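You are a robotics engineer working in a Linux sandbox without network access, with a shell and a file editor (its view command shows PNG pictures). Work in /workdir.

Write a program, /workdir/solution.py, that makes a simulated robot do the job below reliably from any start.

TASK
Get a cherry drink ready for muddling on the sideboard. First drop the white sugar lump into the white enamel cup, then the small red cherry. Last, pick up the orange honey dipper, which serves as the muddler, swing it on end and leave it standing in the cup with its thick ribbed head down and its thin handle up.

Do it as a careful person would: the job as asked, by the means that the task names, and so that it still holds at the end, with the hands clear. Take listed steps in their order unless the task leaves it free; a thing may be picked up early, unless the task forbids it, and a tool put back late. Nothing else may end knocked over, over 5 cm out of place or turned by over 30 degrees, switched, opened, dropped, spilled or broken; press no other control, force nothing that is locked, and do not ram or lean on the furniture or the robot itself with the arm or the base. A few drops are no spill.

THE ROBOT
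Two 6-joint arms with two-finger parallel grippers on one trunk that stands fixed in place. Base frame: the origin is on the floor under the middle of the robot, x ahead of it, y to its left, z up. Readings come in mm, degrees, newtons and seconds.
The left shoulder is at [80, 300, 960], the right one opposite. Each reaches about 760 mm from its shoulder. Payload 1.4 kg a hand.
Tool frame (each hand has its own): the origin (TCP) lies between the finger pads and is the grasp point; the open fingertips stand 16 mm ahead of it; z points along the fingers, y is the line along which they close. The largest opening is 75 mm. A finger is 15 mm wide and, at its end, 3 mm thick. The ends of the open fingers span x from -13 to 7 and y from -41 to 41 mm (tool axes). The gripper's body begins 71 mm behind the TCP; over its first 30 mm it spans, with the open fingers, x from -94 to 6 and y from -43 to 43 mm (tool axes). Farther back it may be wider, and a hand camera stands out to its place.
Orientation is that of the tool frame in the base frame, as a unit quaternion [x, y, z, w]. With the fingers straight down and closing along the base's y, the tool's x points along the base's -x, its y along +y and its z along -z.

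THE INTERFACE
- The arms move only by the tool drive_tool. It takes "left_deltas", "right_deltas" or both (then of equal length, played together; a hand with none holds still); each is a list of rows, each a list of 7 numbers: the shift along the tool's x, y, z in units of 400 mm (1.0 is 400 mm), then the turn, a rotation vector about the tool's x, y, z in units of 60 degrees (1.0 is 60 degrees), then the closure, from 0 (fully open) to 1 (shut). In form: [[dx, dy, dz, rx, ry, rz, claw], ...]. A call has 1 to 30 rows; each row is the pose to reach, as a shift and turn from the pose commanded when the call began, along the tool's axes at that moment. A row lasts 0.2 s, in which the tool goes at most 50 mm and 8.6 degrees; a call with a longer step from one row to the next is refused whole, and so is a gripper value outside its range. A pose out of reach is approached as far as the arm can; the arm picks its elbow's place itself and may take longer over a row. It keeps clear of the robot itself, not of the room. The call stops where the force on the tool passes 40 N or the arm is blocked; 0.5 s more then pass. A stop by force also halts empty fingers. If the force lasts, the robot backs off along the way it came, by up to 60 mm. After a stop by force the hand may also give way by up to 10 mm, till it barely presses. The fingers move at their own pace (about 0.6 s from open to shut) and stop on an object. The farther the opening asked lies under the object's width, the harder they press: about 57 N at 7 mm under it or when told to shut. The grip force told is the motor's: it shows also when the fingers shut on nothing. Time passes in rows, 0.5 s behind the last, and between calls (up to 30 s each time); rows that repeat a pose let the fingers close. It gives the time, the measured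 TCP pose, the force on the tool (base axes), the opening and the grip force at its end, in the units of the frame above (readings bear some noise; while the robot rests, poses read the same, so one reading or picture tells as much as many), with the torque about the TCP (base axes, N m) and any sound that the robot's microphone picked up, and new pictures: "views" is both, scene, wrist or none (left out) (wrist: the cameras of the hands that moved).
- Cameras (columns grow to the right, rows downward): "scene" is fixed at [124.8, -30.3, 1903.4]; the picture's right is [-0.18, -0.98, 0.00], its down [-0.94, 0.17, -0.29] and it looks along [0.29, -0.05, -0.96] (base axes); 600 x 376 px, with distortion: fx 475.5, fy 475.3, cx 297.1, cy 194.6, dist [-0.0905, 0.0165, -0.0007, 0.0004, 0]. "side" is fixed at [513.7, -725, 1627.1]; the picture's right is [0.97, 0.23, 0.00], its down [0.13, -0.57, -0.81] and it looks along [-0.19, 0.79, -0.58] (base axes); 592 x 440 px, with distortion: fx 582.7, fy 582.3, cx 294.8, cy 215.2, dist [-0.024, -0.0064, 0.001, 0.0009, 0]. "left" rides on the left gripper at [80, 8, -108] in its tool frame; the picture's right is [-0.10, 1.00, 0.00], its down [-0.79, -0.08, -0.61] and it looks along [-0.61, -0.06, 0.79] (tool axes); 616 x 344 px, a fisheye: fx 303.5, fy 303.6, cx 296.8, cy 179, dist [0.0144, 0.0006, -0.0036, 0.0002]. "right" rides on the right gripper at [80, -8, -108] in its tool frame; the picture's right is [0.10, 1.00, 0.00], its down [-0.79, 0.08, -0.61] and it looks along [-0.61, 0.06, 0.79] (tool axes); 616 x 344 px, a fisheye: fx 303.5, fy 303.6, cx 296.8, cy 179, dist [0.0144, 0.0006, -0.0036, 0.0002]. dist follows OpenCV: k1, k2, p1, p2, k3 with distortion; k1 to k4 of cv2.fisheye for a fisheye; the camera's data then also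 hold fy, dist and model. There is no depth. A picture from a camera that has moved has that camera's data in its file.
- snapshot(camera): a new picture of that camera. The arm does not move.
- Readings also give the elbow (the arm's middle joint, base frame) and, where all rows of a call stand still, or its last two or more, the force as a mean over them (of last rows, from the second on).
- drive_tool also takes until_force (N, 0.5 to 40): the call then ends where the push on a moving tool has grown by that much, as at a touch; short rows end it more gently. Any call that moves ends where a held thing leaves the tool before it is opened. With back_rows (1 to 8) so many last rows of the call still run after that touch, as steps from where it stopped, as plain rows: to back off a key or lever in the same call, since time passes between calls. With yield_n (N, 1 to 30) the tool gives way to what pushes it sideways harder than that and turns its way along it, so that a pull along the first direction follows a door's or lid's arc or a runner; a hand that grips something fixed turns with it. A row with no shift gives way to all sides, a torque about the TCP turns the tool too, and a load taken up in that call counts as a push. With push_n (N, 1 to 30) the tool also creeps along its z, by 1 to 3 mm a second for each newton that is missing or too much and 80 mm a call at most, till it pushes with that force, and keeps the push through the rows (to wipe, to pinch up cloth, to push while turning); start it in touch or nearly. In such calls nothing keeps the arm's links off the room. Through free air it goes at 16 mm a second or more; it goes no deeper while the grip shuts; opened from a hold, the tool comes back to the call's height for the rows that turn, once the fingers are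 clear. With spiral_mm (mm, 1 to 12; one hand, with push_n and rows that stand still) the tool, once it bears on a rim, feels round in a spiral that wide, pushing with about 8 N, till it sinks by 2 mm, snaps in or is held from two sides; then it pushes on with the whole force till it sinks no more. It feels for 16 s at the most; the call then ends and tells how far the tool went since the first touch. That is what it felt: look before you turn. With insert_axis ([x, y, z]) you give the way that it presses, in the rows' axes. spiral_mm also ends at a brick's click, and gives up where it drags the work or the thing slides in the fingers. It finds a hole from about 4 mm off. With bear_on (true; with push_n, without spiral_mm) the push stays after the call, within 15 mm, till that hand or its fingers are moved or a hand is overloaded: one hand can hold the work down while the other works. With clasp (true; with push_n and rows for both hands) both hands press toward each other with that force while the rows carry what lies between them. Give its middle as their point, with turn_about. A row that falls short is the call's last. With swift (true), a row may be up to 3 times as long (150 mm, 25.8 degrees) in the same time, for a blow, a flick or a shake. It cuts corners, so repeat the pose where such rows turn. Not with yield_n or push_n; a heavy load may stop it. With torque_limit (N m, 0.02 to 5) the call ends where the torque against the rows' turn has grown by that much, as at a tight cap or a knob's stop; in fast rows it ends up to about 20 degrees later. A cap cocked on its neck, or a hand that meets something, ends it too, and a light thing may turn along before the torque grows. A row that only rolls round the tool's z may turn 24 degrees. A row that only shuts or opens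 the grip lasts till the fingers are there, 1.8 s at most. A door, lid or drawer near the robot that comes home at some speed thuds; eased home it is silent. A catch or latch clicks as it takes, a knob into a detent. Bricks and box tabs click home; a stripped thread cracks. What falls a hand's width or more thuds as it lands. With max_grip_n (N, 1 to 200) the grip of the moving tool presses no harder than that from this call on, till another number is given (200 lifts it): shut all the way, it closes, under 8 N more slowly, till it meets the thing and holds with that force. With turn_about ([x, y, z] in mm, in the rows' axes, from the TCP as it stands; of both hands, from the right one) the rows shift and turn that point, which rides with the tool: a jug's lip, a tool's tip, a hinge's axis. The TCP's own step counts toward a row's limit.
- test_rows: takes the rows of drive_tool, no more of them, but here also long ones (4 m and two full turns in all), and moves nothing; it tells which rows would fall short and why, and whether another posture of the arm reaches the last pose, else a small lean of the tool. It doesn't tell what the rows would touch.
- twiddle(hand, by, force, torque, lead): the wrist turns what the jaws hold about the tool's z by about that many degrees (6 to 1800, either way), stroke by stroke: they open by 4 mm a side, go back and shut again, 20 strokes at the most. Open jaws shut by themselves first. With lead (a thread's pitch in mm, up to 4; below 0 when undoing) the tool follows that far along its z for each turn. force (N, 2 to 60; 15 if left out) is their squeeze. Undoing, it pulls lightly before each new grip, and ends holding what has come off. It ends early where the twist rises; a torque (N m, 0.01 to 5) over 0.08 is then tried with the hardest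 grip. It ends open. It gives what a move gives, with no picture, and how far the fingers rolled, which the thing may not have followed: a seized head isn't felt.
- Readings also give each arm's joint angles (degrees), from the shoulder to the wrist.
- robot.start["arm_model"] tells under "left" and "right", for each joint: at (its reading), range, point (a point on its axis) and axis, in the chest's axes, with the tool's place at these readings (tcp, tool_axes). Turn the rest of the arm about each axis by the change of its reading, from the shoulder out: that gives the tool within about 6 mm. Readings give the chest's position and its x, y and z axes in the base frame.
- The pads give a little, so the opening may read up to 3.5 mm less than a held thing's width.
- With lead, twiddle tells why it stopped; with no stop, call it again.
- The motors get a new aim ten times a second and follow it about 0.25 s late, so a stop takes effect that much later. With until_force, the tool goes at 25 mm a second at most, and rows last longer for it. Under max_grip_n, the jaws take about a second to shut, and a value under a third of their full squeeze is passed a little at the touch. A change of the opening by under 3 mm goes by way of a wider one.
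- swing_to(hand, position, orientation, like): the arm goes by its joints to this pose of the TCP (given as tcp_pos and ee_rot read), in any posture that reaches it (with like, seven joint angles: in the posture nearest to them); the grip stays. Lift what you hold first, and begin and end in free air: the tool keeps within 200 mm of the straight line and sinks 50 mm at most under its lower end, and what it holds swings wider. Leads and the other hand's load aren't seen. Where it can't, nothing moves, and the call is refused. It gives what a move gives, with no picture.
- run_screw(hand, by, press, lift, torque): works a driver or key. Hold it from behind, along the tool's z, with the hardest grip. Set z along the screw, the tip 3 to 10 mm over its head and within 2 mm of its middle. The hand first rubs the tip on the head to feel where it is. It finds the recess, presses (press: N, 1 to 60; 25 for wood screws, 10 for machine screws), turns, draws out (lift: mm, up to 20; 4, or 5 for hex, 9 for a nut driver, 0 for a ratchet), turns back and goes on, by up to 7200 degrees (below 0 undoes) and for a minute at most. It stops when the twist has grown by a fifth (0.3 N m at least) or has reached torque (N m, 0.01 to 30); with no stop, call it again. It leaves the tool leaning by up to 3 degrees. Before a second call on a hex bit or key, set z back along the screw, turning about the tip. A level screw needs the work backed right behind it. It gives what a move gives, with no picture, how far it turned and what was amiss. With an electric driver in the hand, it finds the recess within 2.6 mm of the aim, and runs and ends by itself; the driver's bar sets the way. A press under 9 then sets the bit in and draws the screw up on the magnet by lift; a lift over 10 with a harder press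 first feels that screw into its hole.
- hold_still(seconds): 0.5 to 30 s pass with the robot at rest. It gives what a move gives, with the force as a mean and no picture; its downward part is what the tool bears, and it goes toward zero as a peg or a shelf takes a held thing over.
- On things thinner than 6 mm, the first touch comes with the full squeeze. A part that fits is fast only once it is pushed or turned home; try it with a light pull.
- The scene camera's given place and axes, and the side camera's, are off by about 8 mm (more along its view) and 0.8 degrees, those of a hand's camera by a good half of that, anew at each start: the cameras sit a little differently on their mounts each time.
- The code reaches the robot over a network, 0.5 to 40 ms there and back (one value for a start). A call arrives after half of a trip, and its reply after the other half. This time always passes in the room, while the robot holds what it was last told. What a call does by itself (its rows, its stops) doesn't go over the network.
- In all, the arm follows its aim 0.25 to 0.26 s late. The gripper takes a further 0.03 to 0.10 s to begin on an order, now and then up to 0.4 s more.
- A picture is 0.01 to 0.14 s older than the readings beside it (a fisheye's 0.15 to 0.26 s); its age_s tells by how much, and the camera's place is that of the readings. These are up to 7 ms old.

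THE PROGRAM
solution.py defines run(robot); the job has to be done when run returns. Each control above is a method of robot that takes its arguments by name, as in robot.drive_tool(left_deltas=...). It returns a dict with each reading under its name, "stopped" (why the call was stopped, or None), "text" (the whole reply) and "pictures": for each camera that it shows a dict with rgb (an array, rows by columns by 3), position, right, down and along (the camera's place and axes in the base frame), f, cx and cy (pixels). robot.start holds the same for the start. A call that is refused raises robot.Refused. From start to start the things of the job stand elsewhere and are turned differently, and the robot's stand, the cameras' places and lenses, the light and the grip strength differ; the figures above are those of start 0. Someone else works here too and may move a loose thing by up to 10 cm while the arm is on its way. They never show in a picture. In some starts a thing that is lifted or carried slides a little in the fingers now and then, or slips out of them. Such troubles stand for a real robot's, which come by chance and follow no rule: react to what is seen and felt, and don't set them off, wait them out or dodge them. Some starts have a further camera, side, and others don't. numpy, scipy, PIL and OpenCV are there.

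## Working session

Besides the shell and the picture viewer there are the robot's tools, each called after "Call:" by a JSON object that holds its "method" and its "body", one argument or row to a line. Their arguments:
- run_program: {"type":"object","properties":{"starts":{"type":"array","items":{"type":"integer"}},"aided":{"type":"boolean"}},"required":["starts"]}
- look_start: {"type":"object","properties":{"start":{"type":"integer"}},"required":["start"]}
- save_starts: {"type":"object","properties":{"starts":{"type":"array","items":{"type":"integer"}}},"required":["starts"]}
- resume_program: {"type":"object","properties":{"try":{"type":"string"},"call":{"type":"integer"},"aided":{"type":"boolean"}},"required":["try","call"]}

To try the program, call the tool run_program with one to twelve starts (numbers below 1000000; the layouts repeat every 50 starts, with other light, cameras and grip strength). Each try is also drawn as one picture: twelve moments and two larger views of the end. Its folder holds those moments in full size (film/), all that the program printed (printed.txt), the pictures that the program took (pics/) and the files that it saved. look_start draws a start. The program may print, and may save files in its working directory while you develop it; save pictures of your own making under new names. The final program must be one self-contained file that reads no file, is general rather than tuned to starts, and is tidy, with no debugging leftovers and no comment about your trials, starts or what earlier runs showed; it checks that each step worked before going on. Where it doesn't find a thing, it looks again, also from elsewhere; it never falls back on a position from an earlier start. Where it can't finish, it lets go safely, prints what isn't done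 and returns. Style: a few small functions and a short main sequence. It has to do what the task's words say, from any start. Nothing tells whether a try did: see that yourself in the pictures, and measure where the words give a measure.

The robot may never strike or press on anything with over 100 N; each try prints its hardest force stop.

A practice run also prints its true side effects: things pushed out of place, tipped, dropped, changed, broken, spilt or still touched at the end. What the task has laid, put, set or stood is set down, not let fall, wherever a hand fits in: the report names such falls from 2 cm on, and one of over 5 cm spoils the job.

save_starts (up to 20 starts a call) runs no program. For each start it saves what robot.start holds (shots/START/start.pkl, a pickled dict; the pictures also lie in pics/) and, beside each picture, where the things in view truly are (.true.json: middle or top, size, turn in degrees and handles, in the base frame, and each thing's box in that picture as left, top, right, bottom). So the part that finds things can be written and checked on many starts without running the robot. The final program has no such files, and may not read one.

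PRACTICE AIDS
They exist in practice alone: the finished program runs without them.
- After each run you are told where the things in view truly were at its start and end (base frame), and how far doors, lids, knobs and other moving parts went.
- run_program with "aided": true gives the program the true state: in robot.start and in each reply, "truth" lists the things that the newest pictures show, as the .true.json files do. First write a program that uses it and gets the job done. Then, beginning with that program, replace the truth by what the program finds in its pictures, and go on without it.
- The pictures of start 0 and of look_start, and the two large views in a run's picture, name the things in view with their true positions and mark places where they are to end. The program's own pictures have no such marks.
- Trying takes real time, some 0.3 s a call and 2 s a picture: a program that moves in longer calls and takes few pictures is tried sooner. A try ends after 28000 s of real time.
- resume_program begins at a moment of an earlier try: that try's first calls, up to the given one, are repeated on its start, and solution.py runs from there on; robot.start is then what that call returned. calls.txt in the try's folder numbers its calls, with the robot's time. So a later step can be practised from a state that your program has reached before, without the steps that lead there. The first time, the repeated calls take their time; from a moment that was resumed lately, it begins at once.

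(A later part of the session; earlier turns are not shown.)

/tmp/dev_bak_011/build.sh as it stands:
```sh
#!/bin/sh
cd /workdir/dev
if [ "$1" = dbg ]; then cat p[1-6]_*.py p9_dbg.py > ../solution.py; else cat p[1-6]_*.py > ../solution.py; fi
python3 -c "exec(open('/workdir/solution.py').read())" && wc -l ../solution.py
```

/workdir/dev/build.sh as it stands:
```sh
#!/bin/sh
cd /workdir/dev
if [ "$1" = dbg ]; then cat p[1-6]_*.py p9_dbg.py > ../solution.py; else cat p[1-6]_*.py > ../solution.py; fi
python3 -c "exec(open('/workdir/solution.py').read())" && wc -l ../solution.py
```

```bash
cd /workdir && sh dev/build.sh && wc solution.py && sed -n 1,480p solution.py
```

```text
1391 ../solution.py
 1391  8007 64587 solution.py
"""Drop the sugar lump and the cherry into the cup, then stand the honey dipper in it, head down.

Units are mm, degrees and newtons. A pose is a 4x4 matrix in the base frame, and most
functions take whole arrays of poses. The arms and cameras are not quite where they are
read, so a Kalman filter learns their errors along with the places of the things.
"""
from collections import namedtuple
from copy import copy, deepcopy
from functools import partial

import cv2
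import numpy as np
from scipy.ndimage import binary_erosion, binary_opening, gaussian_filter1d, map_coordinates
from scipy.optimize import least_squares
from scipy.spatial import cKDTree
from scipy.spatial.transform import Rotation

SUGAR, CHERRY, CUP, DIPPER = "sugar lump", "cherry", "cup", "honey dipper"
HANDS = ("left", "right")
SIDE, OTHER = {"left": 1, "right": -1}, {"left": "right", "right": "left"}
UP = np.array([0.0, 0.0, 1.0])
TABLE, FLOOR, RIM = 890.0, 895.0, 960.0  # heights of the sideboard and of the cup's floor and rim
DEPTH = 450.0  # of the sideboard, from its front edge to the wall
WORK_AREA = np.array([[290.0, -450.0], [900.0, 450.0]])


# ---------------------------------------------------------------- poses and kinematics

def shift(x=0.0, y=0.0, z=0.0):
    xyz = np.stack(np.broadcast_arrays(x, y, z), -1)
    pose = np.tile(np.eye(4), xyz.shape[:-1] + (1, 1))
    pose[..., :3, 3] = xyz
    return pose


def turn(axis, degrees):
    a = np.radians(degrees)
    i, j = {"x": (1, 2), "y": (2, 0), "z": (0, 1)}[axis]
    pose = np.tile(np.eye(4), np.shape(a) + (1, 1))
    pose[..., i, i] = pose[..., j, j] = np.cos(a)
    pose[..., j, i], pose[..., i, j] = np.sin(a), -np.sin(a)
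    return pose


def placed(pose, position):
    """The pose's orientation at another position."""
    out = shift(*np.moveaxis(np.asarray(position, float), -1, 0)) @ pose
    out[..., :3, 3] = position
    return out


def nudged(pose, change):
    """The pose shifted by change[:3] and turned about its origin by the rotation vector change[3:]."""
    out = pose.copy()
    out[:3, :3] = Rotation.from_rotvec(change[3:], degrees=True).as_matrix() @ pose[:3, :3]
    out[:3, 3] += change[:3]
    return out


def difference(start, end):
    """The change that nudges one pose into another."""
    spin = Rotation.from_matrix(end[:3, :3] @ start[:3, :3].T).as_rotvec(degrees=True)
    return np.r_[end[:3, 3] - start[:3, 3], spin]


def apply(pose, points):
    return np.asarray(points, float) @ np.swapaxes(pose[..., :3, :3], -1, -2) + pose[..., None, :3, 3]


def grid(*axes):
    return [a.ravel() for a in np.meshgrid(*axes, indexing="ij")]


def unit(vector):
    return vector / np.linalg.norm(vector, axis=-1, keepdims=True)


def heading(vector):
    return np.degrees(np.arctan2(vector[..., 1], vector[..., 0]))


def wrapped(degrees, period=360):
    return (degrees + period / 2) % period - period / 2


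def attitude(yaw, tilt, bank=0.0):
    """A hand facing `yaw`, its fingers swung forward from straight down by `tilt`."""
    return turn("z", yaw) @ turn("x", bank) @ turn("y", 180 - np.asarray(tilt))


UPPER_ARM, FOREARM, WRIST = 264.0, 252.3, 74.0
WRIST_TO_TCP = shift(44, 0, 166)
JOINT_RANGE = np.array([[-100, -60, 14, -74, -88, -118], [100, 110, 161, 101.7, 88, 118]])


def arm_base(hand):
    return np.array([60.0, 300.0 * SIDE[hand], 960.0])


def home(hand):
    """Where the wrist of an idle arm stays."""
    return np.array([210.0, 290.0 * SIDE[hand], 1215.0])


def pose_at(hand, joints):
    base, shoulder, elbow, pitch, yaw, roll = np.moveaxis(joints, -1, 0)
    return (shift(*arm_base(hand)) @ turn("z", base) @ shift(20) @ turn("y", shoulder) @ shift(z=UPPER_ARM)
            @ turn("y", elbow) @ shift(z=FOREARM) @ turn("y", pitch) @ shift(z=WRIST)
            @ turn("x", yaw) @ turn("z", roll) @ WRIST_TO_TCP)


def joints_for(hand, pose):
    """Joint angles for a pose. Beyond reach, the elbow comes out straight."""
    wrist = shift(*-arm_base(hand)) @ pose @ np.linalg.inv(WRIST_TO_TCP)
    base = heading(wrist[..., :3, 3])
    w = turn("z", -base) @ wrist
    pitch = np.arctan2(w[..., 0, 2], w[..., 2, 2]) % (2 * np.pi)
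    out, up = w[..., 0, 3] - 20 - WRIST * np.sin(pitch), w[..., 2, 3] - WRIST * np.cos(pitch)
    elbow = np.arccos(np.clip((out**2 + up**2 - UPPER_ARM**2 - FOREARM**2) / (2 * UPPER_ARM * FOREARM), -1, 1))
    shoulder = np.arctan2(out, up) - np.arctan2(FOREARM * np.sin(elbow), UPPER_ARM + FOREARM * np.cos(elbow))
    yaw, roll = -np.arcsin(np.clip(w[..., 1, 2], -1, 1)), np.arctan2(w[..., 1, 0], w[..., 1, 1])
    return np.degrees(np.stack([np.radians(base), shoulder, elbow, pitch - shoulder - elbow, yaw, roll], -1))


# ---------------------------------------------------------------- shapes

def rings(*sections):
    """Points on circles round the z axis, each given as (radius, z)."""
    a = np.radians(np.arange(0, 360, 12))
    return np.vstack([np.c_[r * np.cos(a), r * np.sin(a), np.full(len(a), z)] for r, z in sections])


def box(xs, ys, zs):
    return np.stack(grid(xs, ys, zs), -1).astype(float)


def chain(*corners, step=7):
    """Points along the lines from corner to corner."""
    corners = np.array(corners, float)
    return np.vstack([np.linspace(a, b, int(np.linalg.norm(b - a) / step) + 2) for a, b in zip(corners, corners[1:])])


HEAD, HANDLE = 26.0, 74.0  # from the middle of the dipper's head to the head's faces, and to the handle's end
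SHAPES = {  # convex parts
    SUGAR: [box([-9, 9], [-13.5, 13.5], [-6, 6])],
    CHERRY: [rings(*[(11.2 * np.cos(a), 10.5 * np.sin(a)) for a in np.linspace(-1.4, 1.4, 13)])],
    CUP: [rings((32, -35), (39.7, 35))],
    DIPPER: [rings((16.2, -HEAD), (16.2, HEAD)), rings((4.7, HEAD), (4.7, HANDLE))],
}
SURFACES = {
    SUGAR: box([-9, 0, 9], [-13.5, 0, 13.5], [-6, 6]),
    CHERRY: SHAPES[CHERRY][0][::7],
    CUP: rings(*np.linspace((31, -35), (38.5, 35), 11)),
    DIPPER: np.vstack([rings(*np.linspace((16, -HEAD), (16, HEAD), 7))[::2], chain((0, 0, -HEAD), (0, 0, HANDLE))]),
}
POSTURES = {  # the ways a thing can rest on the sideboard
    SUGAR: [turn("z", a) @ lie for lie in (np.eye(4), turn("y", 90), turn("x", 90)) for a in range(0, 180, 15)],
    CHERRY: [np.eye(4)],
    CUP: [np.eye(4)],
    DIPPER: [turn("z", a) @ turn("y", 90) for a in range(0, 360, 10)] + [np.eye(4)],
}
ABOVE_CUP = rings((45, 50), (55, 85))  # where the handle of the dipper shows, in the cup's frame
CELLS = np.stack(np.meshgrid(*[np.arange(*span, 7) for span in WORK_AREA.T], TABLE + 15, indexing="ij"), -1)[:, :, 0]


def resting_height(name, pose):
    return TABLE - np.min(SHAPES[name][0] @ pose[2, :3])


def on_end(name, pose):
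    return name == DIPPER and pose[2, 2] > 0.7


def finger(side, opening):
    """Points along the edges of one finger, in the tool frame."""
    pad = chain((6, 0, -68), (6, 0, 16), (-5, 0, 16), (-58, 0, -36), (-97, 0, -52), (-97, 0, -68))
    back = chain((6, 26, -68), (6, 26, -55), (6, 7, -3), (6, 3, 16), (-5, 3, 16), (-58, 12, -40), (-97, 20, -55))
    ribs = chain((6, 7, -3), (-24, 5, -3), (6, 13, -20), (-42, 9, -20), (6, 19, -36), (-58, 12, -40), (6, 26, -55), step=10)
    return (np.vstack([pad, back, ribs]) + [0, opening / 2, 0]) * [1, side, 1]


PALM = box(np.linspace(-94, 6, 7), np.linspace(-45, 45, 7), [-69, -100])
CAMERA_MOUNT = {hand: np.array([80.0, 8.0 * SIDE[hand], -108.0]) for hand in HANDS}
FINGERTIP = np.array([5.5, 1.7, 15.5])  # the corner that a hand's camera sees outermost, from the pad's plane


def hand_parts(hand, opening):
    """Points on the fingers, the palm, the camera and the wrist of a hand, in the tool frame."""
    camera = apply(shift(*CAMERA_MOUNT[hand]) @ turn("y", -37.5), box([-12, 12], [-13, 13], [-24, 0]))
    camera = np.vstack([camera, chain(camera.mean(0), (-15, 0, -120), step=12)])
    wrist = rings((40, -120), (50, -170), (60, -240))[::3] + [-44, 0, 0]
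    return [finger(1, opening), finger(-1, opening), PALM, camera, wrist]


def links(hand, pose):
    """The corners of boxes round the upper arm, the forearm and the wrist's link."""
    base, *bends = joints_for(hand, pose)[:4]
    ends = [shift(*arm_base(hand)) @ turn("z", base) @ shift(20)]
    for bend, length in zip(bends, (UPPER_ARM, FOREARM, WRIST)):
        ends.append(ends[-1] @ turn("y", bend) @ shift(z=length))
    return [apply(np.array(pair), box(*[[-42, 42]] * 3)).reshape(-1, 3) for pair in zip(ends, ends[1:])]

# ---------------------------------------------------------------- pictures

Sighting = namedtuple("Sighting", "pose support")
LEAST_SUPPORT = {SUGAR: 0.7, CUP: 0.6, CHERRY: 0.4, DIPPER: 0.5}  # the share of a silhouette that must lie on edges
HUES = {  # the ranges of a thing's redness and yellowness, as logarithms of colour ratios
    SUGAR: [(-1, 0.4), (-1, 0.22)],
    CUP: [(-1, 0.5), (-1, 0.22)],
    CHERRY: [(0.7, 4), (-3, -0.34)],
    DIPPER: [(0.35, 1.5), (0.23, 3)],
}


class View:
    """A picture, with the pose its camera truly had and a mask of what is hidden in it."""

    def __init__(self, picture, pose):
        self.pose, self.fisheye = pose, picture["model"] == "fisheye"
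        self.matrix = np.array([[picture["f"], 0, picture["cx"]], [0, picture["fy"], picture["cy"]], [0, 0, 1.0]])
        self.dist = np.array(picture["dist"], float)
        self.rgb = picture["rgb"].astype(np.float32)
        self.hidden = np.zeros(self.rgb.shape[:2], np.uint8)
        r, g, b = cv2.split(np.log(cv2.GaussianBlur(self.rgb, (0, 0), 0.7) + 4))
        self.wood = (r - g > 0.36) & (r > 3.3)
        pale, red, orange = 1.4 * g - r, r + b - 2 * g, (r + g) / 2 - b
        self.light, self.hues = g, (r - g, 1.6 * g - b - 0.6 * r)
        self.likeness = {SUGAR: pale, CUP: pale, CHERRY: red, DIPPER: orange if self.fisheye else 0.3 * g - red}
        self.orange = np.clip(self.above_wood(orange) - 0.2, -0.15, 0.6)

    def above_wood(self, image):
        return image - (np.median(image[self.wood]) if self.wood.any() else 0)

    def range_to(self, pose):
        return np.linalg.norm(pose[:3, 3] - self.pose[:3, 3])

    def pixels(self, points):
        local = apply(np.linalg.inv(self.pose), points)
        local[..., 2] = np.maximum(local[..., 2], 0.4 * np.hypot(local[..., 0], local[..., 1]) + 1e-6)
        lens = cv2.fisheye if self.fisheye else cv2
        uv = lens.projectPoints(local.reshape(-1, 1, 3), np.zeros(3), np.zeros(3), self.matrix, self.dist)[0]
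        return uv.reshape(local.shape[:-1] + (2,))

    def rays(self, uv):
        lens = cv2.fisheye if self.fisheye else cv2
        flat = lens.undistortPoints(np.reshape(uv, (-1, 1, 2)).astype(float), self.matrix, self.dist)[:, 0]
        return unit(np.c_[flat, np.ones(len(flat))] @ self.pose[:3, :3].T)

    def at_height(self, uv, z):
        rays = self.rays(uv)
        return self.pose[:3, 3] + rays * (z - self.pose[2, 3]) / np.minimum(rays[:, 2:], -1e-6)

    def hide(self, points):
        ahead = points[(points - self.pose[:3, 3]) @ self.pose[:3, 2] > 0]
        if len(ahead):
            hull = cv2.convexHull(self.pixels(ahead).round().astype(np.int32))
            cv2.fillConvexPoly(self.hidden, hull, 1)
            cv2.polylines(self.hidden, [hull], True, 1, 5)

    def hide_thing(self, name, pose):
        for part in SHAPES[name]:
            self.hide(apply(pose, part))

    def fall(self, name, inner, outer):
        """How much a thing's colour falls off from the inner points to the outer ones."""
        fall = sample(self.likeness[name], inner) - sample(self.likeness[name], outer)
        if name == CUP and self.fisheye:  # it may be lighter or darker than the wall behind it
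            (light, red), (wall, tint) = ([sample(a, uv) for a in (self.light, self.hues[0])] for uv in (inner, outer))
            step = (abs(light - wall) + 2 * abs(red - tint)) * (np.maximum(red, tint) < 0.36)
            fall = np.maximum(fall, np.minimum(step, 0.3))
        return np.clip(fall, -0.6, 0.6)

    def colours(self, uv):
        return np.stack([sample(channel, uv) for channel in cv2.split(self.rgb)], -1)

    def shows(self, uv):
        return sample(1 - self.hidden, uv, 0) > 0


def sample(image, uv, order=1):
    return map_coordinates(image, [uv[..., 1], uv[..., 0]], order=order, mode="nearest" if order else "constant")


def outline(view, name, pose):
    """Points on a thing's silhouette: in its own frame, in the picture, and their outward normals."""
    parts = [view.pixels(apply(pose, part)).astype(np.float32) for part in SHAPES[name]]
    hulls = [cv2.convexHull(uv, returnPoints=False)[:, 0] for uv in parts]
    rows = []
    for part, uv, hull in zip(SHAPES[name], parts, hulls):
        loop = np.r_[hull, hull[0]]
        sides = np.diff(uv[loop], axis=0)
        along = np.r_[0, np.cumsum(np.linalg.norm(sides, axis=1) + 1e-6)]
        stops = np.linspace(0, along[-1], int(np.clip(along[-1] / 2.5, 20, 70)), endpoint=False)
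        points = np.stack([np.interp(stops, along, column) for column in part[loop].T], -1)
        sides = (sides / np.diff(along)[:, None])[np.searchsorted(along, stops, "right") - 1]
        others = [u[h] for u, h in zip(parts, hulls) if u is not uv]
        for point, pixel, side in zip(points, view.pixels(apply(pose, points)), sides):
            if not rows or all(cv2.pointPolygonTest(other, tuple(pixel), True) < -1 for other in others):
                rows.append([*point, *pixel, side[1], -side[0]])
    return np.split(np.array(rows), [3, 5], axis=1)


def visible(view, name, pose):
    """The share of a thing's silhouette that the picture shows."""
    return view.shows(outline(view, name, pose)[1]).mean()


def slide(view, name, pose, radius):
    """Slide a silhouette over the picture to where it stands out most; gives that contrast and pose."""
    _, uv, normals = outline(view, name, pose)
    steps = np.linspace(-radius, radius, 2 * int(np.clip(radius / 2, 3, 20)) + 1)
    shifts = np.stack(grid(steps, steps), -1)
    spots, across = uv + shifts[:, None], normals * np.clip(np.ptp(uv, axis=0).max() / 20, 1.5, 4)
    shown = view.shows(spots)
    contrast = (view.fall(name, spots - across, spots + across) * shown).mean(1) / np.maximum(shown.mean(1), 0.55)
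    ray = view.rays(view.pixels([pose[:3, 3]]) + shifts[contrast.argmax()])[0]
    return contrast.max(), placed(pose, view.pose[:3, 3] + ray * view.range_to(pose))


def edges(view, name, uv, normals, reach):
    """The thing's edge along each normal, and whether there is one."""
    offsets = np.arange(-reach - 2.5, reach + 2.6, 0.5)
    lines = uv[:, None] + offsets[:, None] * normals[:, None]
    slope = np.linalg.norm(gaussian_filter1d(view.colours(lines), 1.6, axis=1, order=1), axis=2)[:, 4:-4]
    fall = np.maximum(view.fall(name, lines[:, :-8], lines[:, 8:]), 0)
    best = (np.sqrt(slope) * fall).argmax(1)
    weights = slope * (abs(np.arange(slope.shape[1]) - best[:, None]) <= 3)
    weights = np.maximum(weights - weights.max(1, keepdims=True) / 2, 1e-9)
    found = uv + normals * (weights @ offsets[4:-4] / weights.sum(1))[:, None]
    return found, (fall[np.arange(len(uv)), best] > 0.15) & view.shows(found + 2 * normals)


def align(view, name, pose, freedom):
    """Fit a silhouette to the edges. Each row of `freedom` is a likely change of the pose."""
    x = np.zeros(len(freedom))
    for reach in (6, 3, 2):
        points, uv, normals = outline(view, name, nudged(pose, x @ freedom))
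        found, good = edges(view, name, uv, normals, reach)
        if good.sum() < 10:
            return Sighting(pose, 0.0)

        def misfit(x):
            moved = view.pixels(apply(nudged(pose, x @ freedom), points[good]))
            return np.r_[np.arcsinh(((moved - found[good]) * normals[good]).sum(1)), x]

        fit = least_squares(misfit, x, max_nfev=12)
        x = fit.x
    close = abs(fit.fun[:good.sum()]) < 1.25
    return Sighting(nudged(pose, x @ freedom), close.sum() / max(view.shows(uv).sum(), len(uv) / 2))


def match(view, name, pose, radius):
    """The best fit of a thing that rests on the sideboard near this pose, in doubt turned as it is."""
    contrast, pose = slide(view, name, pose, radius)
    loose = 0.02 * view.range_to(pose)
    freedom = np.diag([loose, loose, loose, 0, 0, 10.0 * (len(POSTURES[name]) > 1)])
    freedom = freedom[freedom.any(1)]
    tries = [slide(view, name, placed(posture, pose[:3, 3]), 5) for posture in POSTURES[name]]
    gains = [gain - 0.01 * max(resting_height(name, other) - resting_height(name, pose), 0) for gain, other in tries]
    fits = [align(view, name, pose, freedom)]
    if max(gains) > contrast + 0.03:
        turned = align(view, name, tries[np.argmax(gains)][1], freedom)
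        fits += [turned] * int(turned.support > 0.5)
    return max(fits, key=lambda fit: fit.support * visible(view, name, fit.pose))


def orange_within(view, parts):
    """How orange the pixels are that these convex parts cover; wood and wall are below 0."""
    mask = np.zeros_like(view.hidden)
    for part in parts:
        cv2.fillConvexPoly(mask, cv2.convexHull(np.int32(16 * view.pixels(part))), 1, shift=4)
    return view.orange[mask > view.hidden]


def slipped(held, swing, x=0.0, z=0.0):
    """The dipper's pose in a hand after it has swung about the gripped end of its handle, and slid."""
    pivot = shift(*apply(held, [[0, 0, HANDLE_END.along]])[0])
    return shift(x, 0, z) @ pivot @ turn("y", swing) @ np.linalg.inv(pivot) @ held


def match_held(views, tool, held):
    """The dipper's pose in a hand that best covers what is orange in the pictures."""
    def score(change):
        parts = [apply(tool @ slipped(held, *change), part * [0.94, 0.94, 1]) for part in SHAPES[DIPPER]]
        covers = [orange_within(view, parts) for view in views]
        likely = 1 - np.sum(np.square(change / [160, 45, 45]))
        return likely * np.prod([4 + max(cover.sum(), 0) / np.sqrt(len(cover) + 50) for cover in covers])

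    best = max(box(range(-90, 91, 6), [-7, 0, 7], [-7, 0, 7]), key=score)
    for step in (4, 3, 2, 1, 1):
        best = max(best + box(*[[-step, 0, step]] * 3), key=score)
    return slipped(held, *best)


def blobs(view, name):
    """Places on the sideboard where a patch has about the colour and size of the thing."""
    likeness, posture = view.above_wood(view.likeness[name]), POSTURES[name][0]
    places = []
    for level in (0.35, 0.55, 0.8):
        mask = (likeness > level) & (view.hidden == 0)
        _, _, stats, centres = cv2.connectedComponentsWithStats(mask.astype(np.uint8))
        for area, place in zip(stats[1:, 4], view.at_height(centres, resting_height(name, posture))[1:]):
            if area < 8 or (place[:2] < WORK_AREA[0]).any() or (place[:2] > WORK_AREA[1]).any():
                continue
            shape = view.pixels(apply(placed(posture, place), SHAPES[name][0])).astype(np.float32)
            new = all(np.linalg.norm(place - other) > 8 for other in places)
            if new and 0.3 < area / (cv2.contourArea(cv2.convexHull(shape)) + 1) < 2.2:
                places.append(place)
    return places


def around(view, name, pose):
    """Pixels on a ring round a thing."""
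    _, uv, normals = outline(view, name, pose)
    return uv + normals * np.clip(np.ptp(uv, axis=0).max() / 4, 4, 12)


def wood_around(view, name, pose):
    return np.mean(sample(np.uint8(view.wood > view.hidden), around(view, name, pose), 0))


def core(view, name, pose):
    """Pixels well inside a thing's silhouette, as far as the picture shows them."""
    uv = view.pixels(apply(pose, SURFACES[name] * (0.85 if name == CUP else 0.55)))
    return uv[view.shows(uv)]


def has_colour(view, name, pose):
    hues = [sample(hue, core(view, name, pose)) for hue in view.hues]
    red, yellow = [np.median(sample(hue, around(view, name, pose))) for hue in view.hues]
    if name in (SUGAR, CUP):  # in a shadow, white takes on the tint of the wood
        hues[0] -= max(red - 0.7, 0)
    elif name == DIPPER:  # its orange is only a little yellower than the wood
        hues[1] -= yellow
    return all(len(hue) and low < np.median(hue) < high for hue, (low, high) in zip(hues, HUES[name]))


def is_bare(view, name, pose):
    """Whether the picture shows plain wood where a thing should be, and not just the thing in a shadow."""
    wood = sample(np.uint8(view.wood), core(view, name, pose), 0)
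    if len(wood) < 0.4 * len(SURFACES[name]) or wood.mean() < 0.8 or has_colour(view, name, pose):
        return False
    _, uv, normals = outline(view, name, pose)
    lines = uv[:, None] + np.arange(-6, 7)[:, None] * normals[:, None]
    colours = np.log(view.colours(lines) + 8)
    steps = np.linalg.norm(colours[:, 3:] - colours[:, :-3], axis=2).max(1)
    return np.median(steps * view.shows(uv)) < 0.6


def detect(view, name, front):
    """Search all of the sideboard, from its front edge on, for a thing."""
    best, least = None, 0.62 if name in (SUGAR, CUP) else 0.45
    for place in blobs(view, name):
        pose = placed(POSTURES[name][0], place)
        if place[0] > front - 30 and wood_around(view, name, pose) > 0.3:
            seen = match(view, name, pose, 5)
            score = seen.support * wood_around(view, name, seen.pose)
            if score > least and has_colour(view, name, seen.pose):
                best, least = seen, score
    return best


def pale_and_bare(view):
    """Which cells of the work area the picture shows as something pale, and which as bare wood all round."""
    uv = view.pixels(CELLS)
    wood, shown = sample(view.wood.astype(np.uint8), uv, 0) > 0, view.shows(uv)
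    pale = sample(view.rgb[..., 1], uv) > 1.6 * np.median(view.rgb[..., 1][view.wood])
    return pale & shown & ~wood, binary_erosion(wood & shown, np.ones((3, 3)))


def front_edge(view):
    """How far ahead the sideboard begins, told from where its dark top meets the pale wall."""
    xs = np.arange(680, 960, 4)
    uv = view.pixels(box(xs, range(-300, 301, 20), [TABLE])).reshape(len(xs), -1, 2)
    shade, shown = np.log(sample(view.rgb[..., 1], uv) + 4), view.shows(uv)
    return xs[2 + ((shade[4:] - shade[:-4]) * shown[4:] * shown[:-4]).mean(1).argmax()] - DEPTH


def cherry_side(view, cup):
    """The way from the cup's axis to the cherry in it. If it does not show, it lies behind the near wall."""
```

```bash
cd /workdir && sed -n 480,940p solution.py
```

```text
    """The way from the cup's axis to the cherry in it. If it does not show, it lies behind the near wall."""
    spots = apply(cup, rings(*[(radius, -20) for radius in (5, 12, 19, 26)]))
    red = sample(view.likeness[CHERRY], view.pixels(spots)) > 0.6
    return unit(((spots[red].mean(0) if red.any() else view.pose[:3, 3]) - cup[:3, 3])[:2] + 1e-6)


def fingertip_offset(view, tips):
    """How far the camera must be shifted for these fingertips to lie where the picture has them."""
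    green, seen = view.rgb[..., 1], []
    for u, v in view.pixels(tips):
        window = cv2.getRectSubPix(green, (81, 71), (u, v))
        window = cv2.resize(window, None, fx=4, fy=4, interpolation=cv2.INTER_CUBIC)
        dark, light = np.percentile(window, [3, 70])
        _, labels, stats, _ = cv2.connectedComponentsWithStats((window < (dark + light) / 2).astype(np.uint8))
        if light < 2 * dark or len(stats) < 2:
            return None
        rows, columns = np.nonzero(labels == 1 + stats[1:, 4].argmax())
        seen.append([u - 40.4 + columns[rows < rows.min() + 6].mean() / 4, v - 35.5 + rows.min() / 4])
    fit = least_squares(lambda offset: (view.pixels(tips - offset) - seen).ravel(), np.zeros(3))
    return fit.x if abs(fit.fun).max() < 3 and np.linalg.norm(fit.x) < 25 else None


# ---------------------------------------------------------------- what is where

class Map:
    """A Kalman filter over the arms' joint errors, the scene camera's errors and the things' places."""

    SLOTS = {"left": slice(0, 6), "right": slice(6, 12), "scene": slice(12, 18),
             SUGAR: slice(18, 21), CHERRY: slice(21, 24), CUP: slice(24, 27), DIPPER: slice(27, 30)}

    def __init__(self):
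        self.x = np.r_[np.zeros(18), [600, 0, 925] * 4]
        self.cov = np.diag(np.r_[[1.5] * 12, [9] * 3, [0.7] * 3, [0] * 12] ** 2)
        self.resting = {}  # the things known to rest on the sideboard, with their orientations

    def true(self, part, read, x=None):
        """The true pose of a hand or of the scene camera that is read at this pose."""
        error = (self.x if x is None else x)[self.SLOTS[part]]
        if part not in HANDS:
            return nudged(read, error)
        joints = joints_for(part, read)
        return pose_at(part, joints + error) @ np.linalg.inv(pose_at(part, joints)) @ read

    def pose(self, name):
        return placed(self.resting.get(name, np.eye(4)), self.x[self.SLOTS[name]])

    def put(self, name, pose, doubt):
        """Forget where a thing was, and believe it near this pose."""
        slot = self.SLOTS[name]
        self.resting[name] = pose
        self.x[slot] = [pose[0, 3], pose[1, 3], resting_height(name, pose)]
        self.cov[slot] = self.cov[:, slot] = 0
        self.cov[slot, slot] = np.diag([doubt, doubt, 0.5]) ** 2

    def loosen(self, part, spread):
        self.cov[self.SLOTS[part], self.SLOTS[part]] += np.diag(np.square(spread))

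    def update(self, predict, measured, noise):
        """Take in a measurement, unless it is too far from what predict(x) expects."""
        expected = predict(self.x)
        slopes = np.transpose([predict(self.x + step) - expected for step in np.eye(len(self.x)) / 100]) * 100
        weight = np.linalg.inv(slopes @ self.cov @ slopes.T + noise)
        surprise = measured - expected
        if surprise @ weight @ surprise > 25:
            return False
        gain = self.cov @ slopes.T @ weight
        self.x += gain @ surprise
        self.cov -= gain @ slopes @ self.cov
        return True

    def sighted(self, name, seen, view, camera_pose):
        """Take in a sighting from a camera whose pose is camera_pose(x). Tells if the thing is where it was."""
        slot, distance = self.SLOTS[name], view.range_to(seen.pose)
        local = apply(np.linalg.inv(view.pose), [seen.pose[:3, 3]])[0]
        across = (0.5 + 0.002 * distance) / seen.support * (1.5 if name == CHERRY else 1)
        noise = across**2 * np.eye(3) + np.outer(local, local) * (0.012 + distance / 15000 if name == CUP else 0.2) ** 2

        def predict(x):
            return apply(np.linalg.inv(camera_pose(x)), [x[slot]])[0]

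        if name in self.resting:
            self.resting[name], self.x[slot][2] = seen.pose, resting_height(name, seen.pose)
            self.loosen(name, [0.3, 0.3, 0])
            if self.update(predict, local, noise):
                return True
        self.put(name, seen.pose, 60)
        self.update(predict, local, noise)
        return False


# ---------------------------------------------------------------- the robot

class Setback(Exception):
    """A step did not work out; it may be tried again."""


Load = namedtuple("Load", "hand name pose grip")  # a thing in a hand, its pose in the tool frame, how it was taken


class Cell:
    """The robot, with what it has learnt of itself and of the things."""

    def __init__(self, robot):
        self.robot, self.state, self.map = robot, dict(robot.start), Map()
        self.opening = dict.fromkeys(HANDS, 75.0)
        self.aim = {hand: self.joints(hand) for hand in HANDS}  # the joint angles that are commanded
        self.camera_offset, self.learnt = {}, set()
        self.pale, self.bare = np.zeros((2,) + CELLS.shape[:2], bool)
        self.front, self.edges = WORK_AREA[0, 0], []  # the sideboard's front edge, and where pictures had it
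        self.views, self.tried = {}, []  # the latest picture of each camera, and the grips tried so far
        self.load, self.missing = None, set(SHAPES)
        self.in_cup = {}  # the things believed to be in the cup, and whether they were let go there on purpose
        self.cherry_side = np.zeros(2)  # the way from the cup's axis to the cherry in it
        self.cup_home = None  # where the cup stood, if it had to be shifted

    def read(self, hand):
        pose = shift(*self.state[hand + "_tcp_pos"])
        pose[:3, :3] = Rotation.from_quat(self.state[hand + "_ee_rot"]).as_matrix()
        return pose

    def pose(self, hand):
        return self.map.true(hand, self.read(hand))

    def width(self, hand):
        return self.state[hand + "_gripper_width"]

    def holds(self, hand):
        return self.load is not None and self.load.hand == hand

    def grips(self, hand, site):
        return abs(self.width(hand) - site.width) < site.width / 2 + 1

    def ceiling(self):
        """The height above which a hand may travel."""
        standing = DIPPER in self.in_cup or DIPPER in self.map.resting and on_end(DIPPER, self.map.pose(DIPPER))
        return RIM + (75 if standing else 24)

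    def forget(self, name):
        self.map.resting.pop(name, None)
        self.missing.add(name)

    def carried(self, hand):
        """Points all over a hand and wherever its load may hang, in the tool frame."""
        parts = hand_parts(hand, self.width(hand))
        if self.holds(hand):
            swings = (-35, 0, 35) if self.load.grip.site == HANDLE_END else (0,)
            parts += [apply(slipped(self.load.pose, swing), SURFACES[self.load.name]) for swing in swings]
        return np.vstack(parts)

    def joints(self, hand):
        return joints_for(hand, self.read(hand))

    def call(self, control, **arguments):
        try:
            self.state.update(getattr(self.robot, control)(**arguments))
        except self.robot.Refused as refusal:
            raise Setback(refusal)

    def drive(self, hand, path, **options):
        """Move a hand through these poses, a row each. Tells why it was stopped, if it was."""
        before, moves = self.joints(hand), joints_for(hand, np.array(path)) - joints_for(hand, self.pose(hand))
        aims = np.clip(self.aim[hand] + moves, *JOINT_RANGE)
        steps = np.linalg.inv(pose_at(hand, self.aim[hand])) @ pose_at(hand, aims)
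        turns = Rotation.from_matrix(steps[:, :3, :3]).as_rotvec(degrees=True)
        rows = np.c_[steps[:, :3, 3] / 400, turns / 60, np.full(len(steps), 1 - self.opening[hand] / 75)]
        self.call("drive_tool", **{hand + "_deltas": rows.tolist()}, **options)
        self.aim[hand] = self.joints(hand) if self.state["stopped"] else aims[-1]
        self.map.loosen(hand, 0.05 * np.sqrt(abs(self.joints(hand) - before)))
        return self.state["stopped"]

    def restate_aim(self, hand):
        """Give an arm its aim outright, since rows only ever add to it."""
        aim = pose_at(hand, self.aim[hand])
        self.call("swing_to", hand=hand, position=aim[:3, 3].tolist(), like=list(self.state[hand + "_joint angles"]),
                  orientation=Rotation.from_matrix(aim[:3, :3]).as_quat().tolist())

    def follow(self, hand, path, **options):
        stopped = self.drive(hand, path, **options)
        if stopped:
            raise Setback(stopped)
        if self.holds(hand) and not self.grips(hand, self.load.grip.site):
            raise Setback(f"the {self.load.name} has slipped out")

    def reach(self, hand, goal, tolerance=4.0, step=20):
        """Go straight to a pose and make up for what the soft joints fall short, unless the hand is held up."""
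        for gain in (1, 0.8, 0.8, 0.6):
            start = self.pose(hand)
            if separation(start, goal) < tolerance:
                return
            self.follow(hand, line(start, nudged(start, gain * difference(start, goal)), step))
            if separation(self.read(hand), pose_at(hand, self.aim[hand])) > 45:
                self.relax(hand)
                raise Setback(f"the {hand} hand is held up")

    def lower(self, hand, goal):
        """Lower a load till it bears on something, and leave it there with hardly any push."""
        self.follow(hand, line(self.pose(hand), goal, 6))
        self.relax(hand)

    def relax(self, hand):
        """Take back most of the command that the hand has not followed."""
        lead = self.aim[hand] - self.joints(hand)
        self.follow(hand, line(self.pose(hand), pose_at(hand, joints_for(hand, self.pose(hand)) - 0.7 * lead), 20))

    def rise(self, hand):
        """Lift a hand till it is above everything on the sideboard."""
        start = self.pose(hand)
        goal = lifted(hand, start, self.carried(hand), self.ceiling() + 5)
        if goal[2, 3] > start[2, 3] + 15:
            self.follow(hand, line(start, goal, 20))
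            self.reach(hand, goal, 16)

    def travel(self, hand, goal):
        """Swing a hand over everything to a pose, or to the lowest safe one above it."""
        self.rise(hand)
        self.restate_aim(hand)
        for _ in range(3):
            path = arc(hand, self.pose(hand), goal, self.carried(hand), self.ceiling())
            self.follow(hand, path[:30])
            if len(path) <= 30:
                return self.reach(hand, path[-1], 12)

    def set_opening(self, hand, opening, **options):
        self.opening[hand] = float(np.clip(opening, 0, 75))
        self.drive(hand, [self.pose(hand)], **options)

    def view(self, camera):
        """A new picture, and its camera's true pose as a function of the filter's state."""
        if camera in HANDS:
            self.call("hold_still", seconds=0.5)
        self.call("snapshot", camera=camera)
        picture = self.state["pictures"][camera]
        told = shift(*picture["position"])
        told[:3, :3] = np.transpose([picture["right"], picture["down"], picture["along"]])
        read = self.read(camera) if camera in HANDS else told
        mount = shift(*self.camera_offset.get(camera, np.zeros(3))) @ np.linalg.inv(read) @ told

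        def camera_pose(x):
            return self.map.true(camera, read, x) @ mount

        view = View(picture, camera_pose(self.map.x))
        for hand in HANDS:
            parts = [apply(self.pose(hand), part) for part in hand_parts(hand, self.width(hand))]
            for part in parts[:3] if camera == hand else parts + links(hand, self.pose(hand)) * (camera == "scene"):
                view.hide(part)
        return view, camera_pose

    def look(self, *cameras):
        """Bring the map up to date with new pictures; gives the things that are seen where expected."""
        confirmed, views = set(), {camera: self.view(camera) for camera in cameras}
        if self.load and self.load.grip.site == HANDLE_END and set(HANDS) <= set(views):
            held = match_held([views[hand][0] for hand in HANDS], self.pose(self.load.hand), self.load.pose)
            self.load = self.load._replace(pose=held)
        for camera, (view, camera_pose) in views.items():
            view.pose = camera_pose(self.map.x)
            if self.load:
                view.hide_thing(self.load.name, self.pose(self.load.hand) @ self.load.pose)
            for name in sorted(self.map.resting, key=lambda name: view.range_to(self.map.pose(name))):
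                if self.track(name, view, camera_pose):
                    confirmed.add(name)
                view.pose = camera_pose(self.map.x)
                if name not in self.missing:
                    view.hide_thing(name, self.map.pose(name))
            if DIPPER in self.in_cup:
                view.hide(apply(self.map.pose(CUP), ABOVE_CUP))
            for name in sorted(self.missing):
                seen = detect(view, name, self.front)
                if seen:
                    self.map.sighted(name, seen, view, camera_pose)
                    self.missing.discard(name)
                    view.hide_thing(name, seen.pose)
            pale, bare = pale_and_bare(view)
            self.pale |= pale & (camera == "scene")
            self.bare |= bare
            self.views[camera] = view
        return confirmed

    def clutter(self):
        """Columns of points over the pale patches that no picture has shown to be wood."""
        cells = CELLS[binary_opening(self.pale & ~self.bare, np.ones((3, 3)))]
        cells = cells[(cells[:, 0] > self.front - 20) | (abs(cells[:, 1]) > 220)]
        return np.vstack([cells + [0, 0, z] for z in (-10, 0, 10, 20, 30)])

    def track(self, name, view, camera_pose):
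        """Look for a thing where it should be, and note it as missing if that place is bare."""
        expected = self.map.pose(name)
        if visible(view, name, expected) > 0.55:
            seen = match(view, name, expected, 36 if view.fisheye else 12)
            shown = visible(view, name, seen.pose)
            in_place = seen.support > 0.6 and np.linalg.norm((seen.pose - expected)[:3, 3]) < 6
            if seen.support > LEAST_SUPPORT[name] and shown > 0.45 and (in_place or has_colour(view, name, seen.pose)):
                if view.fisheye and view.range_to(expected) > 270:  # too flat a view to tell how it is turned
                    seen = seen._replace(pose=placed(expected, seen.pose[:3, 3]))
                if name == CUP and not view.fisheye and shown > 0.9:
                    self.cherry_side = cherry_side(view, seen.pose)
                self.missing.discard(name)
                return self.map.sighted(name, seen, view, camera_pose)
            if name == CUP and seen.support < 0.45 and wood_around(view, name, expected) > 0.65:
                self.missing.add(name)
        if is_bare(view, name, expected):
            self.missing.add(name)
        return False



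# ---------------------------------------------------------------- planning

HOVER = 92.0  # the height from which a hand comes down on a thing
DETOUR = 8.0  # the cost of setting a thing down on its way and gripping it anew, the first time
PAD_TIP, PAD_AXIS = np.array([0.5, 0, 16]), np.array([0.375, 0, 0.927])  # the middle line of the wedge-shaped pads

# Where a thing is gripped, and how: `skews` are the angles that the pads may make with its length.
Site = namedtuple("Site", "along width opening depth skews force cost", defaults=[0])
HANDLE_END = Site(along=61, width=9.4, opening=28, depth=8, skews=(0, 0), force=70)
SITES = {
    SUGAR: [Site(along=0, width=22, opening=52, depth=0, skews=(0, 90), force=14)],
    CHERRY: [Site(along=0, width=22, opening=50, depth=4, skews=(0, 90), force=12)],
    CUP: [Site(along=0, width=3, opening=32, depth=14, skews=(0, 90), force=15)],
    DIPPER: [HANDLE_END,
             Site(along=0, width=31, opening=60, depth=7, skews=(0, 40), force=40),
             Site(along=-14, width=31, opening=60, depth=7, skews=(0, 40), force=40, cost=1),
             Site(along=0, width=52, opening=75, depth=-12, skews=(70, 90), force=40, cost=2)],  # on the head's faces
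}
Grip = namedtuple("Grip", "cost hand site pose thing direct")  # the poses of the hand and of the thing it takes


def separation(start, end):
    """How far two poses are apart, a degree counting as a millimetre."""
    change = difference(start, end)
    return max(np.linalg.norm(change[:3]), np.linalg.norm(change[3:]))


def line(start, end, step):
    change = difference(start, end)
    count = int(min(max(np.linalg.norm(change[:3]) / step, np.linalg.norm(change[3:]) / 5), 29)) + 1
    return [nudged(start, change * (i + 1) / count) for i in range(count)]


def within_reach(hand, poses):
    """The poses, with the fingers swung forward and drawn toward the arm's base as far as it takes."""
    for _ in range(60):
        base, _, elbow, pitch = np.moveaxis(joints_for(hand, poses)[..., :4], -1, 0)
        stretched, awkward = elbow < 22, (elbow < 22) | (pitch > 94)
        if not awkward.any():
            break
        swung = turn("z", base) @ turn("y", -1.0 * awkward) @ turn("z", -base) @ poses
        poses = placed(swung, poses[..., :3, 3] - 2 * stretched[..., None] * turn("z", base)[..., :3, 0])
    return poses


def drawn_in(hand, poses):
    """The poses, those at full stretch a few millimetres nearer to the arm's base."""
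    base, _, elbow = joints_for(hand, poses)[:, :3].T
    return placed(poses, poses[:, :3, 3] - np.clip(10 - elbow / 2, 0, 6)[:, None] * turn("z", base)[:, :3, 0])


def lifted(hand, poses, points, height):
    """The nearest poses within reach that have these points of the tool above a height."""
    for _ in range(3):
        lack = height - apply(poses, points)[..., 2].min(-1)
        poses = within_reach(hand, shift(z=np.maximum(lack, 0)) @ poses)
    return poses


def arc(hand, start, goal, points, height):
    """The way from pose to pose by the joints, with these points of the tool kept above a height."""
    poses = pose_at(hand, np.linspace(joints_for(hand, start), joints_for(hand, goal), 200))
    poses, path = lifted(hand, poses, points, height), [start]
    for pose in poses:
        change = difference(path[-1], pose)
        if np.linalg.norm(change[:3]) > 28 or np.linalg.norm(change[3:]) > 5.5:
            path += line(path[-1], pose, 40) if len(path) == 1 else [pose]
    return path[1:] + [poses[-1]]


def raised(hand, poses, height):
    """The poses drawn back by a height, midway between straight up and the way the fingers came."""
    across = poses[..., :3, 1]
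    away = UP - across * across[..., 2:] - poses[..., :3, 2]
    return within_reach(hand, placed(poses, poses[..., :3, 3] + away * height / away[..., 2:]))


def strain(hand, poses):
    """How near the poses bring an arm to its limits: 0 is at ease, infinite is beyond them."""
    joints = joints_for(hand, poses)
    room = np.minimum(joints - JOINT_RANGE[0], JOINT_RANGE[1] - joints).min(-1)
    wrists, idle = apply(poses, [[-44, 0, -166]])[..., 0, :2], home(OTHER[hand])[:2]
    cramped = np.linalg.norm(poses[..., :2, 3] - arm_base(hand)[:2], axis=-1) < 240
    cramped |= np.linalg.norm(poses[..., :2, 3] - idle, axis=-1) < 240
    cramped |= np.linalg.norm(wrists - idle * [1.3, 0.8], axis=-1) < 215
    return np.where((room > 0) & ~cramped, (np.maximum(26 - room, 0) / 16) ** 2 + np.maximum(7 - room, 0), np.inf)


def cup_gap(cell, points, hollow=True):
    """How far points are from the cup's wall or, if it does not count as hollow, from all of it."""
    x, y, z = np.moveaxis(points - cell.map.pose(CUP)[:3, 3], -1, 0)
    out = np.hypot(x, y) - np.interp(z, (-35, 35), (31, 38.5))
    return np.hypot(out if hollow else np.maximum(out, 0), np.maximum(z - 35, 0))


def surroundings(cell, besides):
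    """Points on the clutter and on the things that rest on the sideboard, but for the cup and one more thing."""
    things = [apply(cell.map.pose(name), SURFACES[name]) for name in cell.map.resting if name not in (besides, CUP)]
    return np.vstack([cell.clutter(), *things])


def obstacles(cell, besides, *more):
    """A function that tells how far points are from the surroundings of a thing and from the cup."""
    tree = cKDTree(np.vstack([surroundings(cell, besides), *more]))

    def gaps(points):
        return np.minimum(tree.query(points, distance_upper_bound=20)[0], cup_gap(cell, points, besides == CUP))

    return gaps


def crowding(gaps, poses, points, comfort=20):
    """How near these points of the tool come to the obstacles, and how far they stick out beside the robot."""
    points = apply(poses, points)
    gap = gaps(points).min(-1)
    outside = (abs(points[..., 1]) * (points[..., 0] > 180)).max(-1) - 340
    cost = (3 * np.maximum(comfort - gap, 0) / comfort) ** 2 + np.maximum(outside, 0) / 15
    return np.where((gap > 4) & (points[..., 2].min(-1) > TABLE - 3), cost, np.inf)


def approach(hand, gaps, poses, opening):
    """How crowded the way down to these poses is."""
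    points = np.vstack(hand_parts(hand, opening))
    way = [poses] + [raised(hand, poses, height) for height in (20, 45, 70, HOVER)]
    return np.max([crowding(gaps, above, points) for above in way], axis=0) + strain(hand, way[-1]) / 10


def cheapest(costs, more_cost):
    """The least total cost and its index; the costly part is only worked out where it can matter."""
    best, order = (np.inf, 0), np.argsort(costs)
    for batch in np.split(order, range(60, len(order), 60)):
        if not len(batch) or costs[batch[0]] >= best[0]:
            break
        totals = costs[batch] + more_cost(batch)
        best = min(best, (totals.min(), batch[totals.argmin()]))
    return best


def length_axis(name, pose):
    return pose[:3, 2] if name == DIPPER else pose[:3, 1 if abs(pose[2, 1]) < 0.7 else 0]


def footing(name, pose):
    """The level frame at a thing's middle, with x along its length if it lies."""
    return shift(*pose[:3, 3]) @ turn("z", 0 if on_end(name, pose) else heading(length_axis(name, pose)))


def grips(hand, name, site, pose):
    """Ways to grip a resting thing, in its level frame, and how awkward they are."""
    yaws = np.arange(0, 360, 10 if name == DIPPER else 15)
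    if name == CUP:  # one finger on either side of its wall
        yaw, tilt, side = grid(yaws, np.arange(10, 67, 4), (-1, 1))
        wall = turn("z", yaw) @ shift((tilt - 22) / 3, 37 * side, 35 - site.depth)
        return wall @ attitude(0, tilt, -6 * side) @ shift(*-PAD_TIP), ((tilt - 22) / 20) ** 2
    if on_end(name, pose):
        yaw, tilt, bank = grid(yaws, np.arange(40, 93, 4), [0])
```

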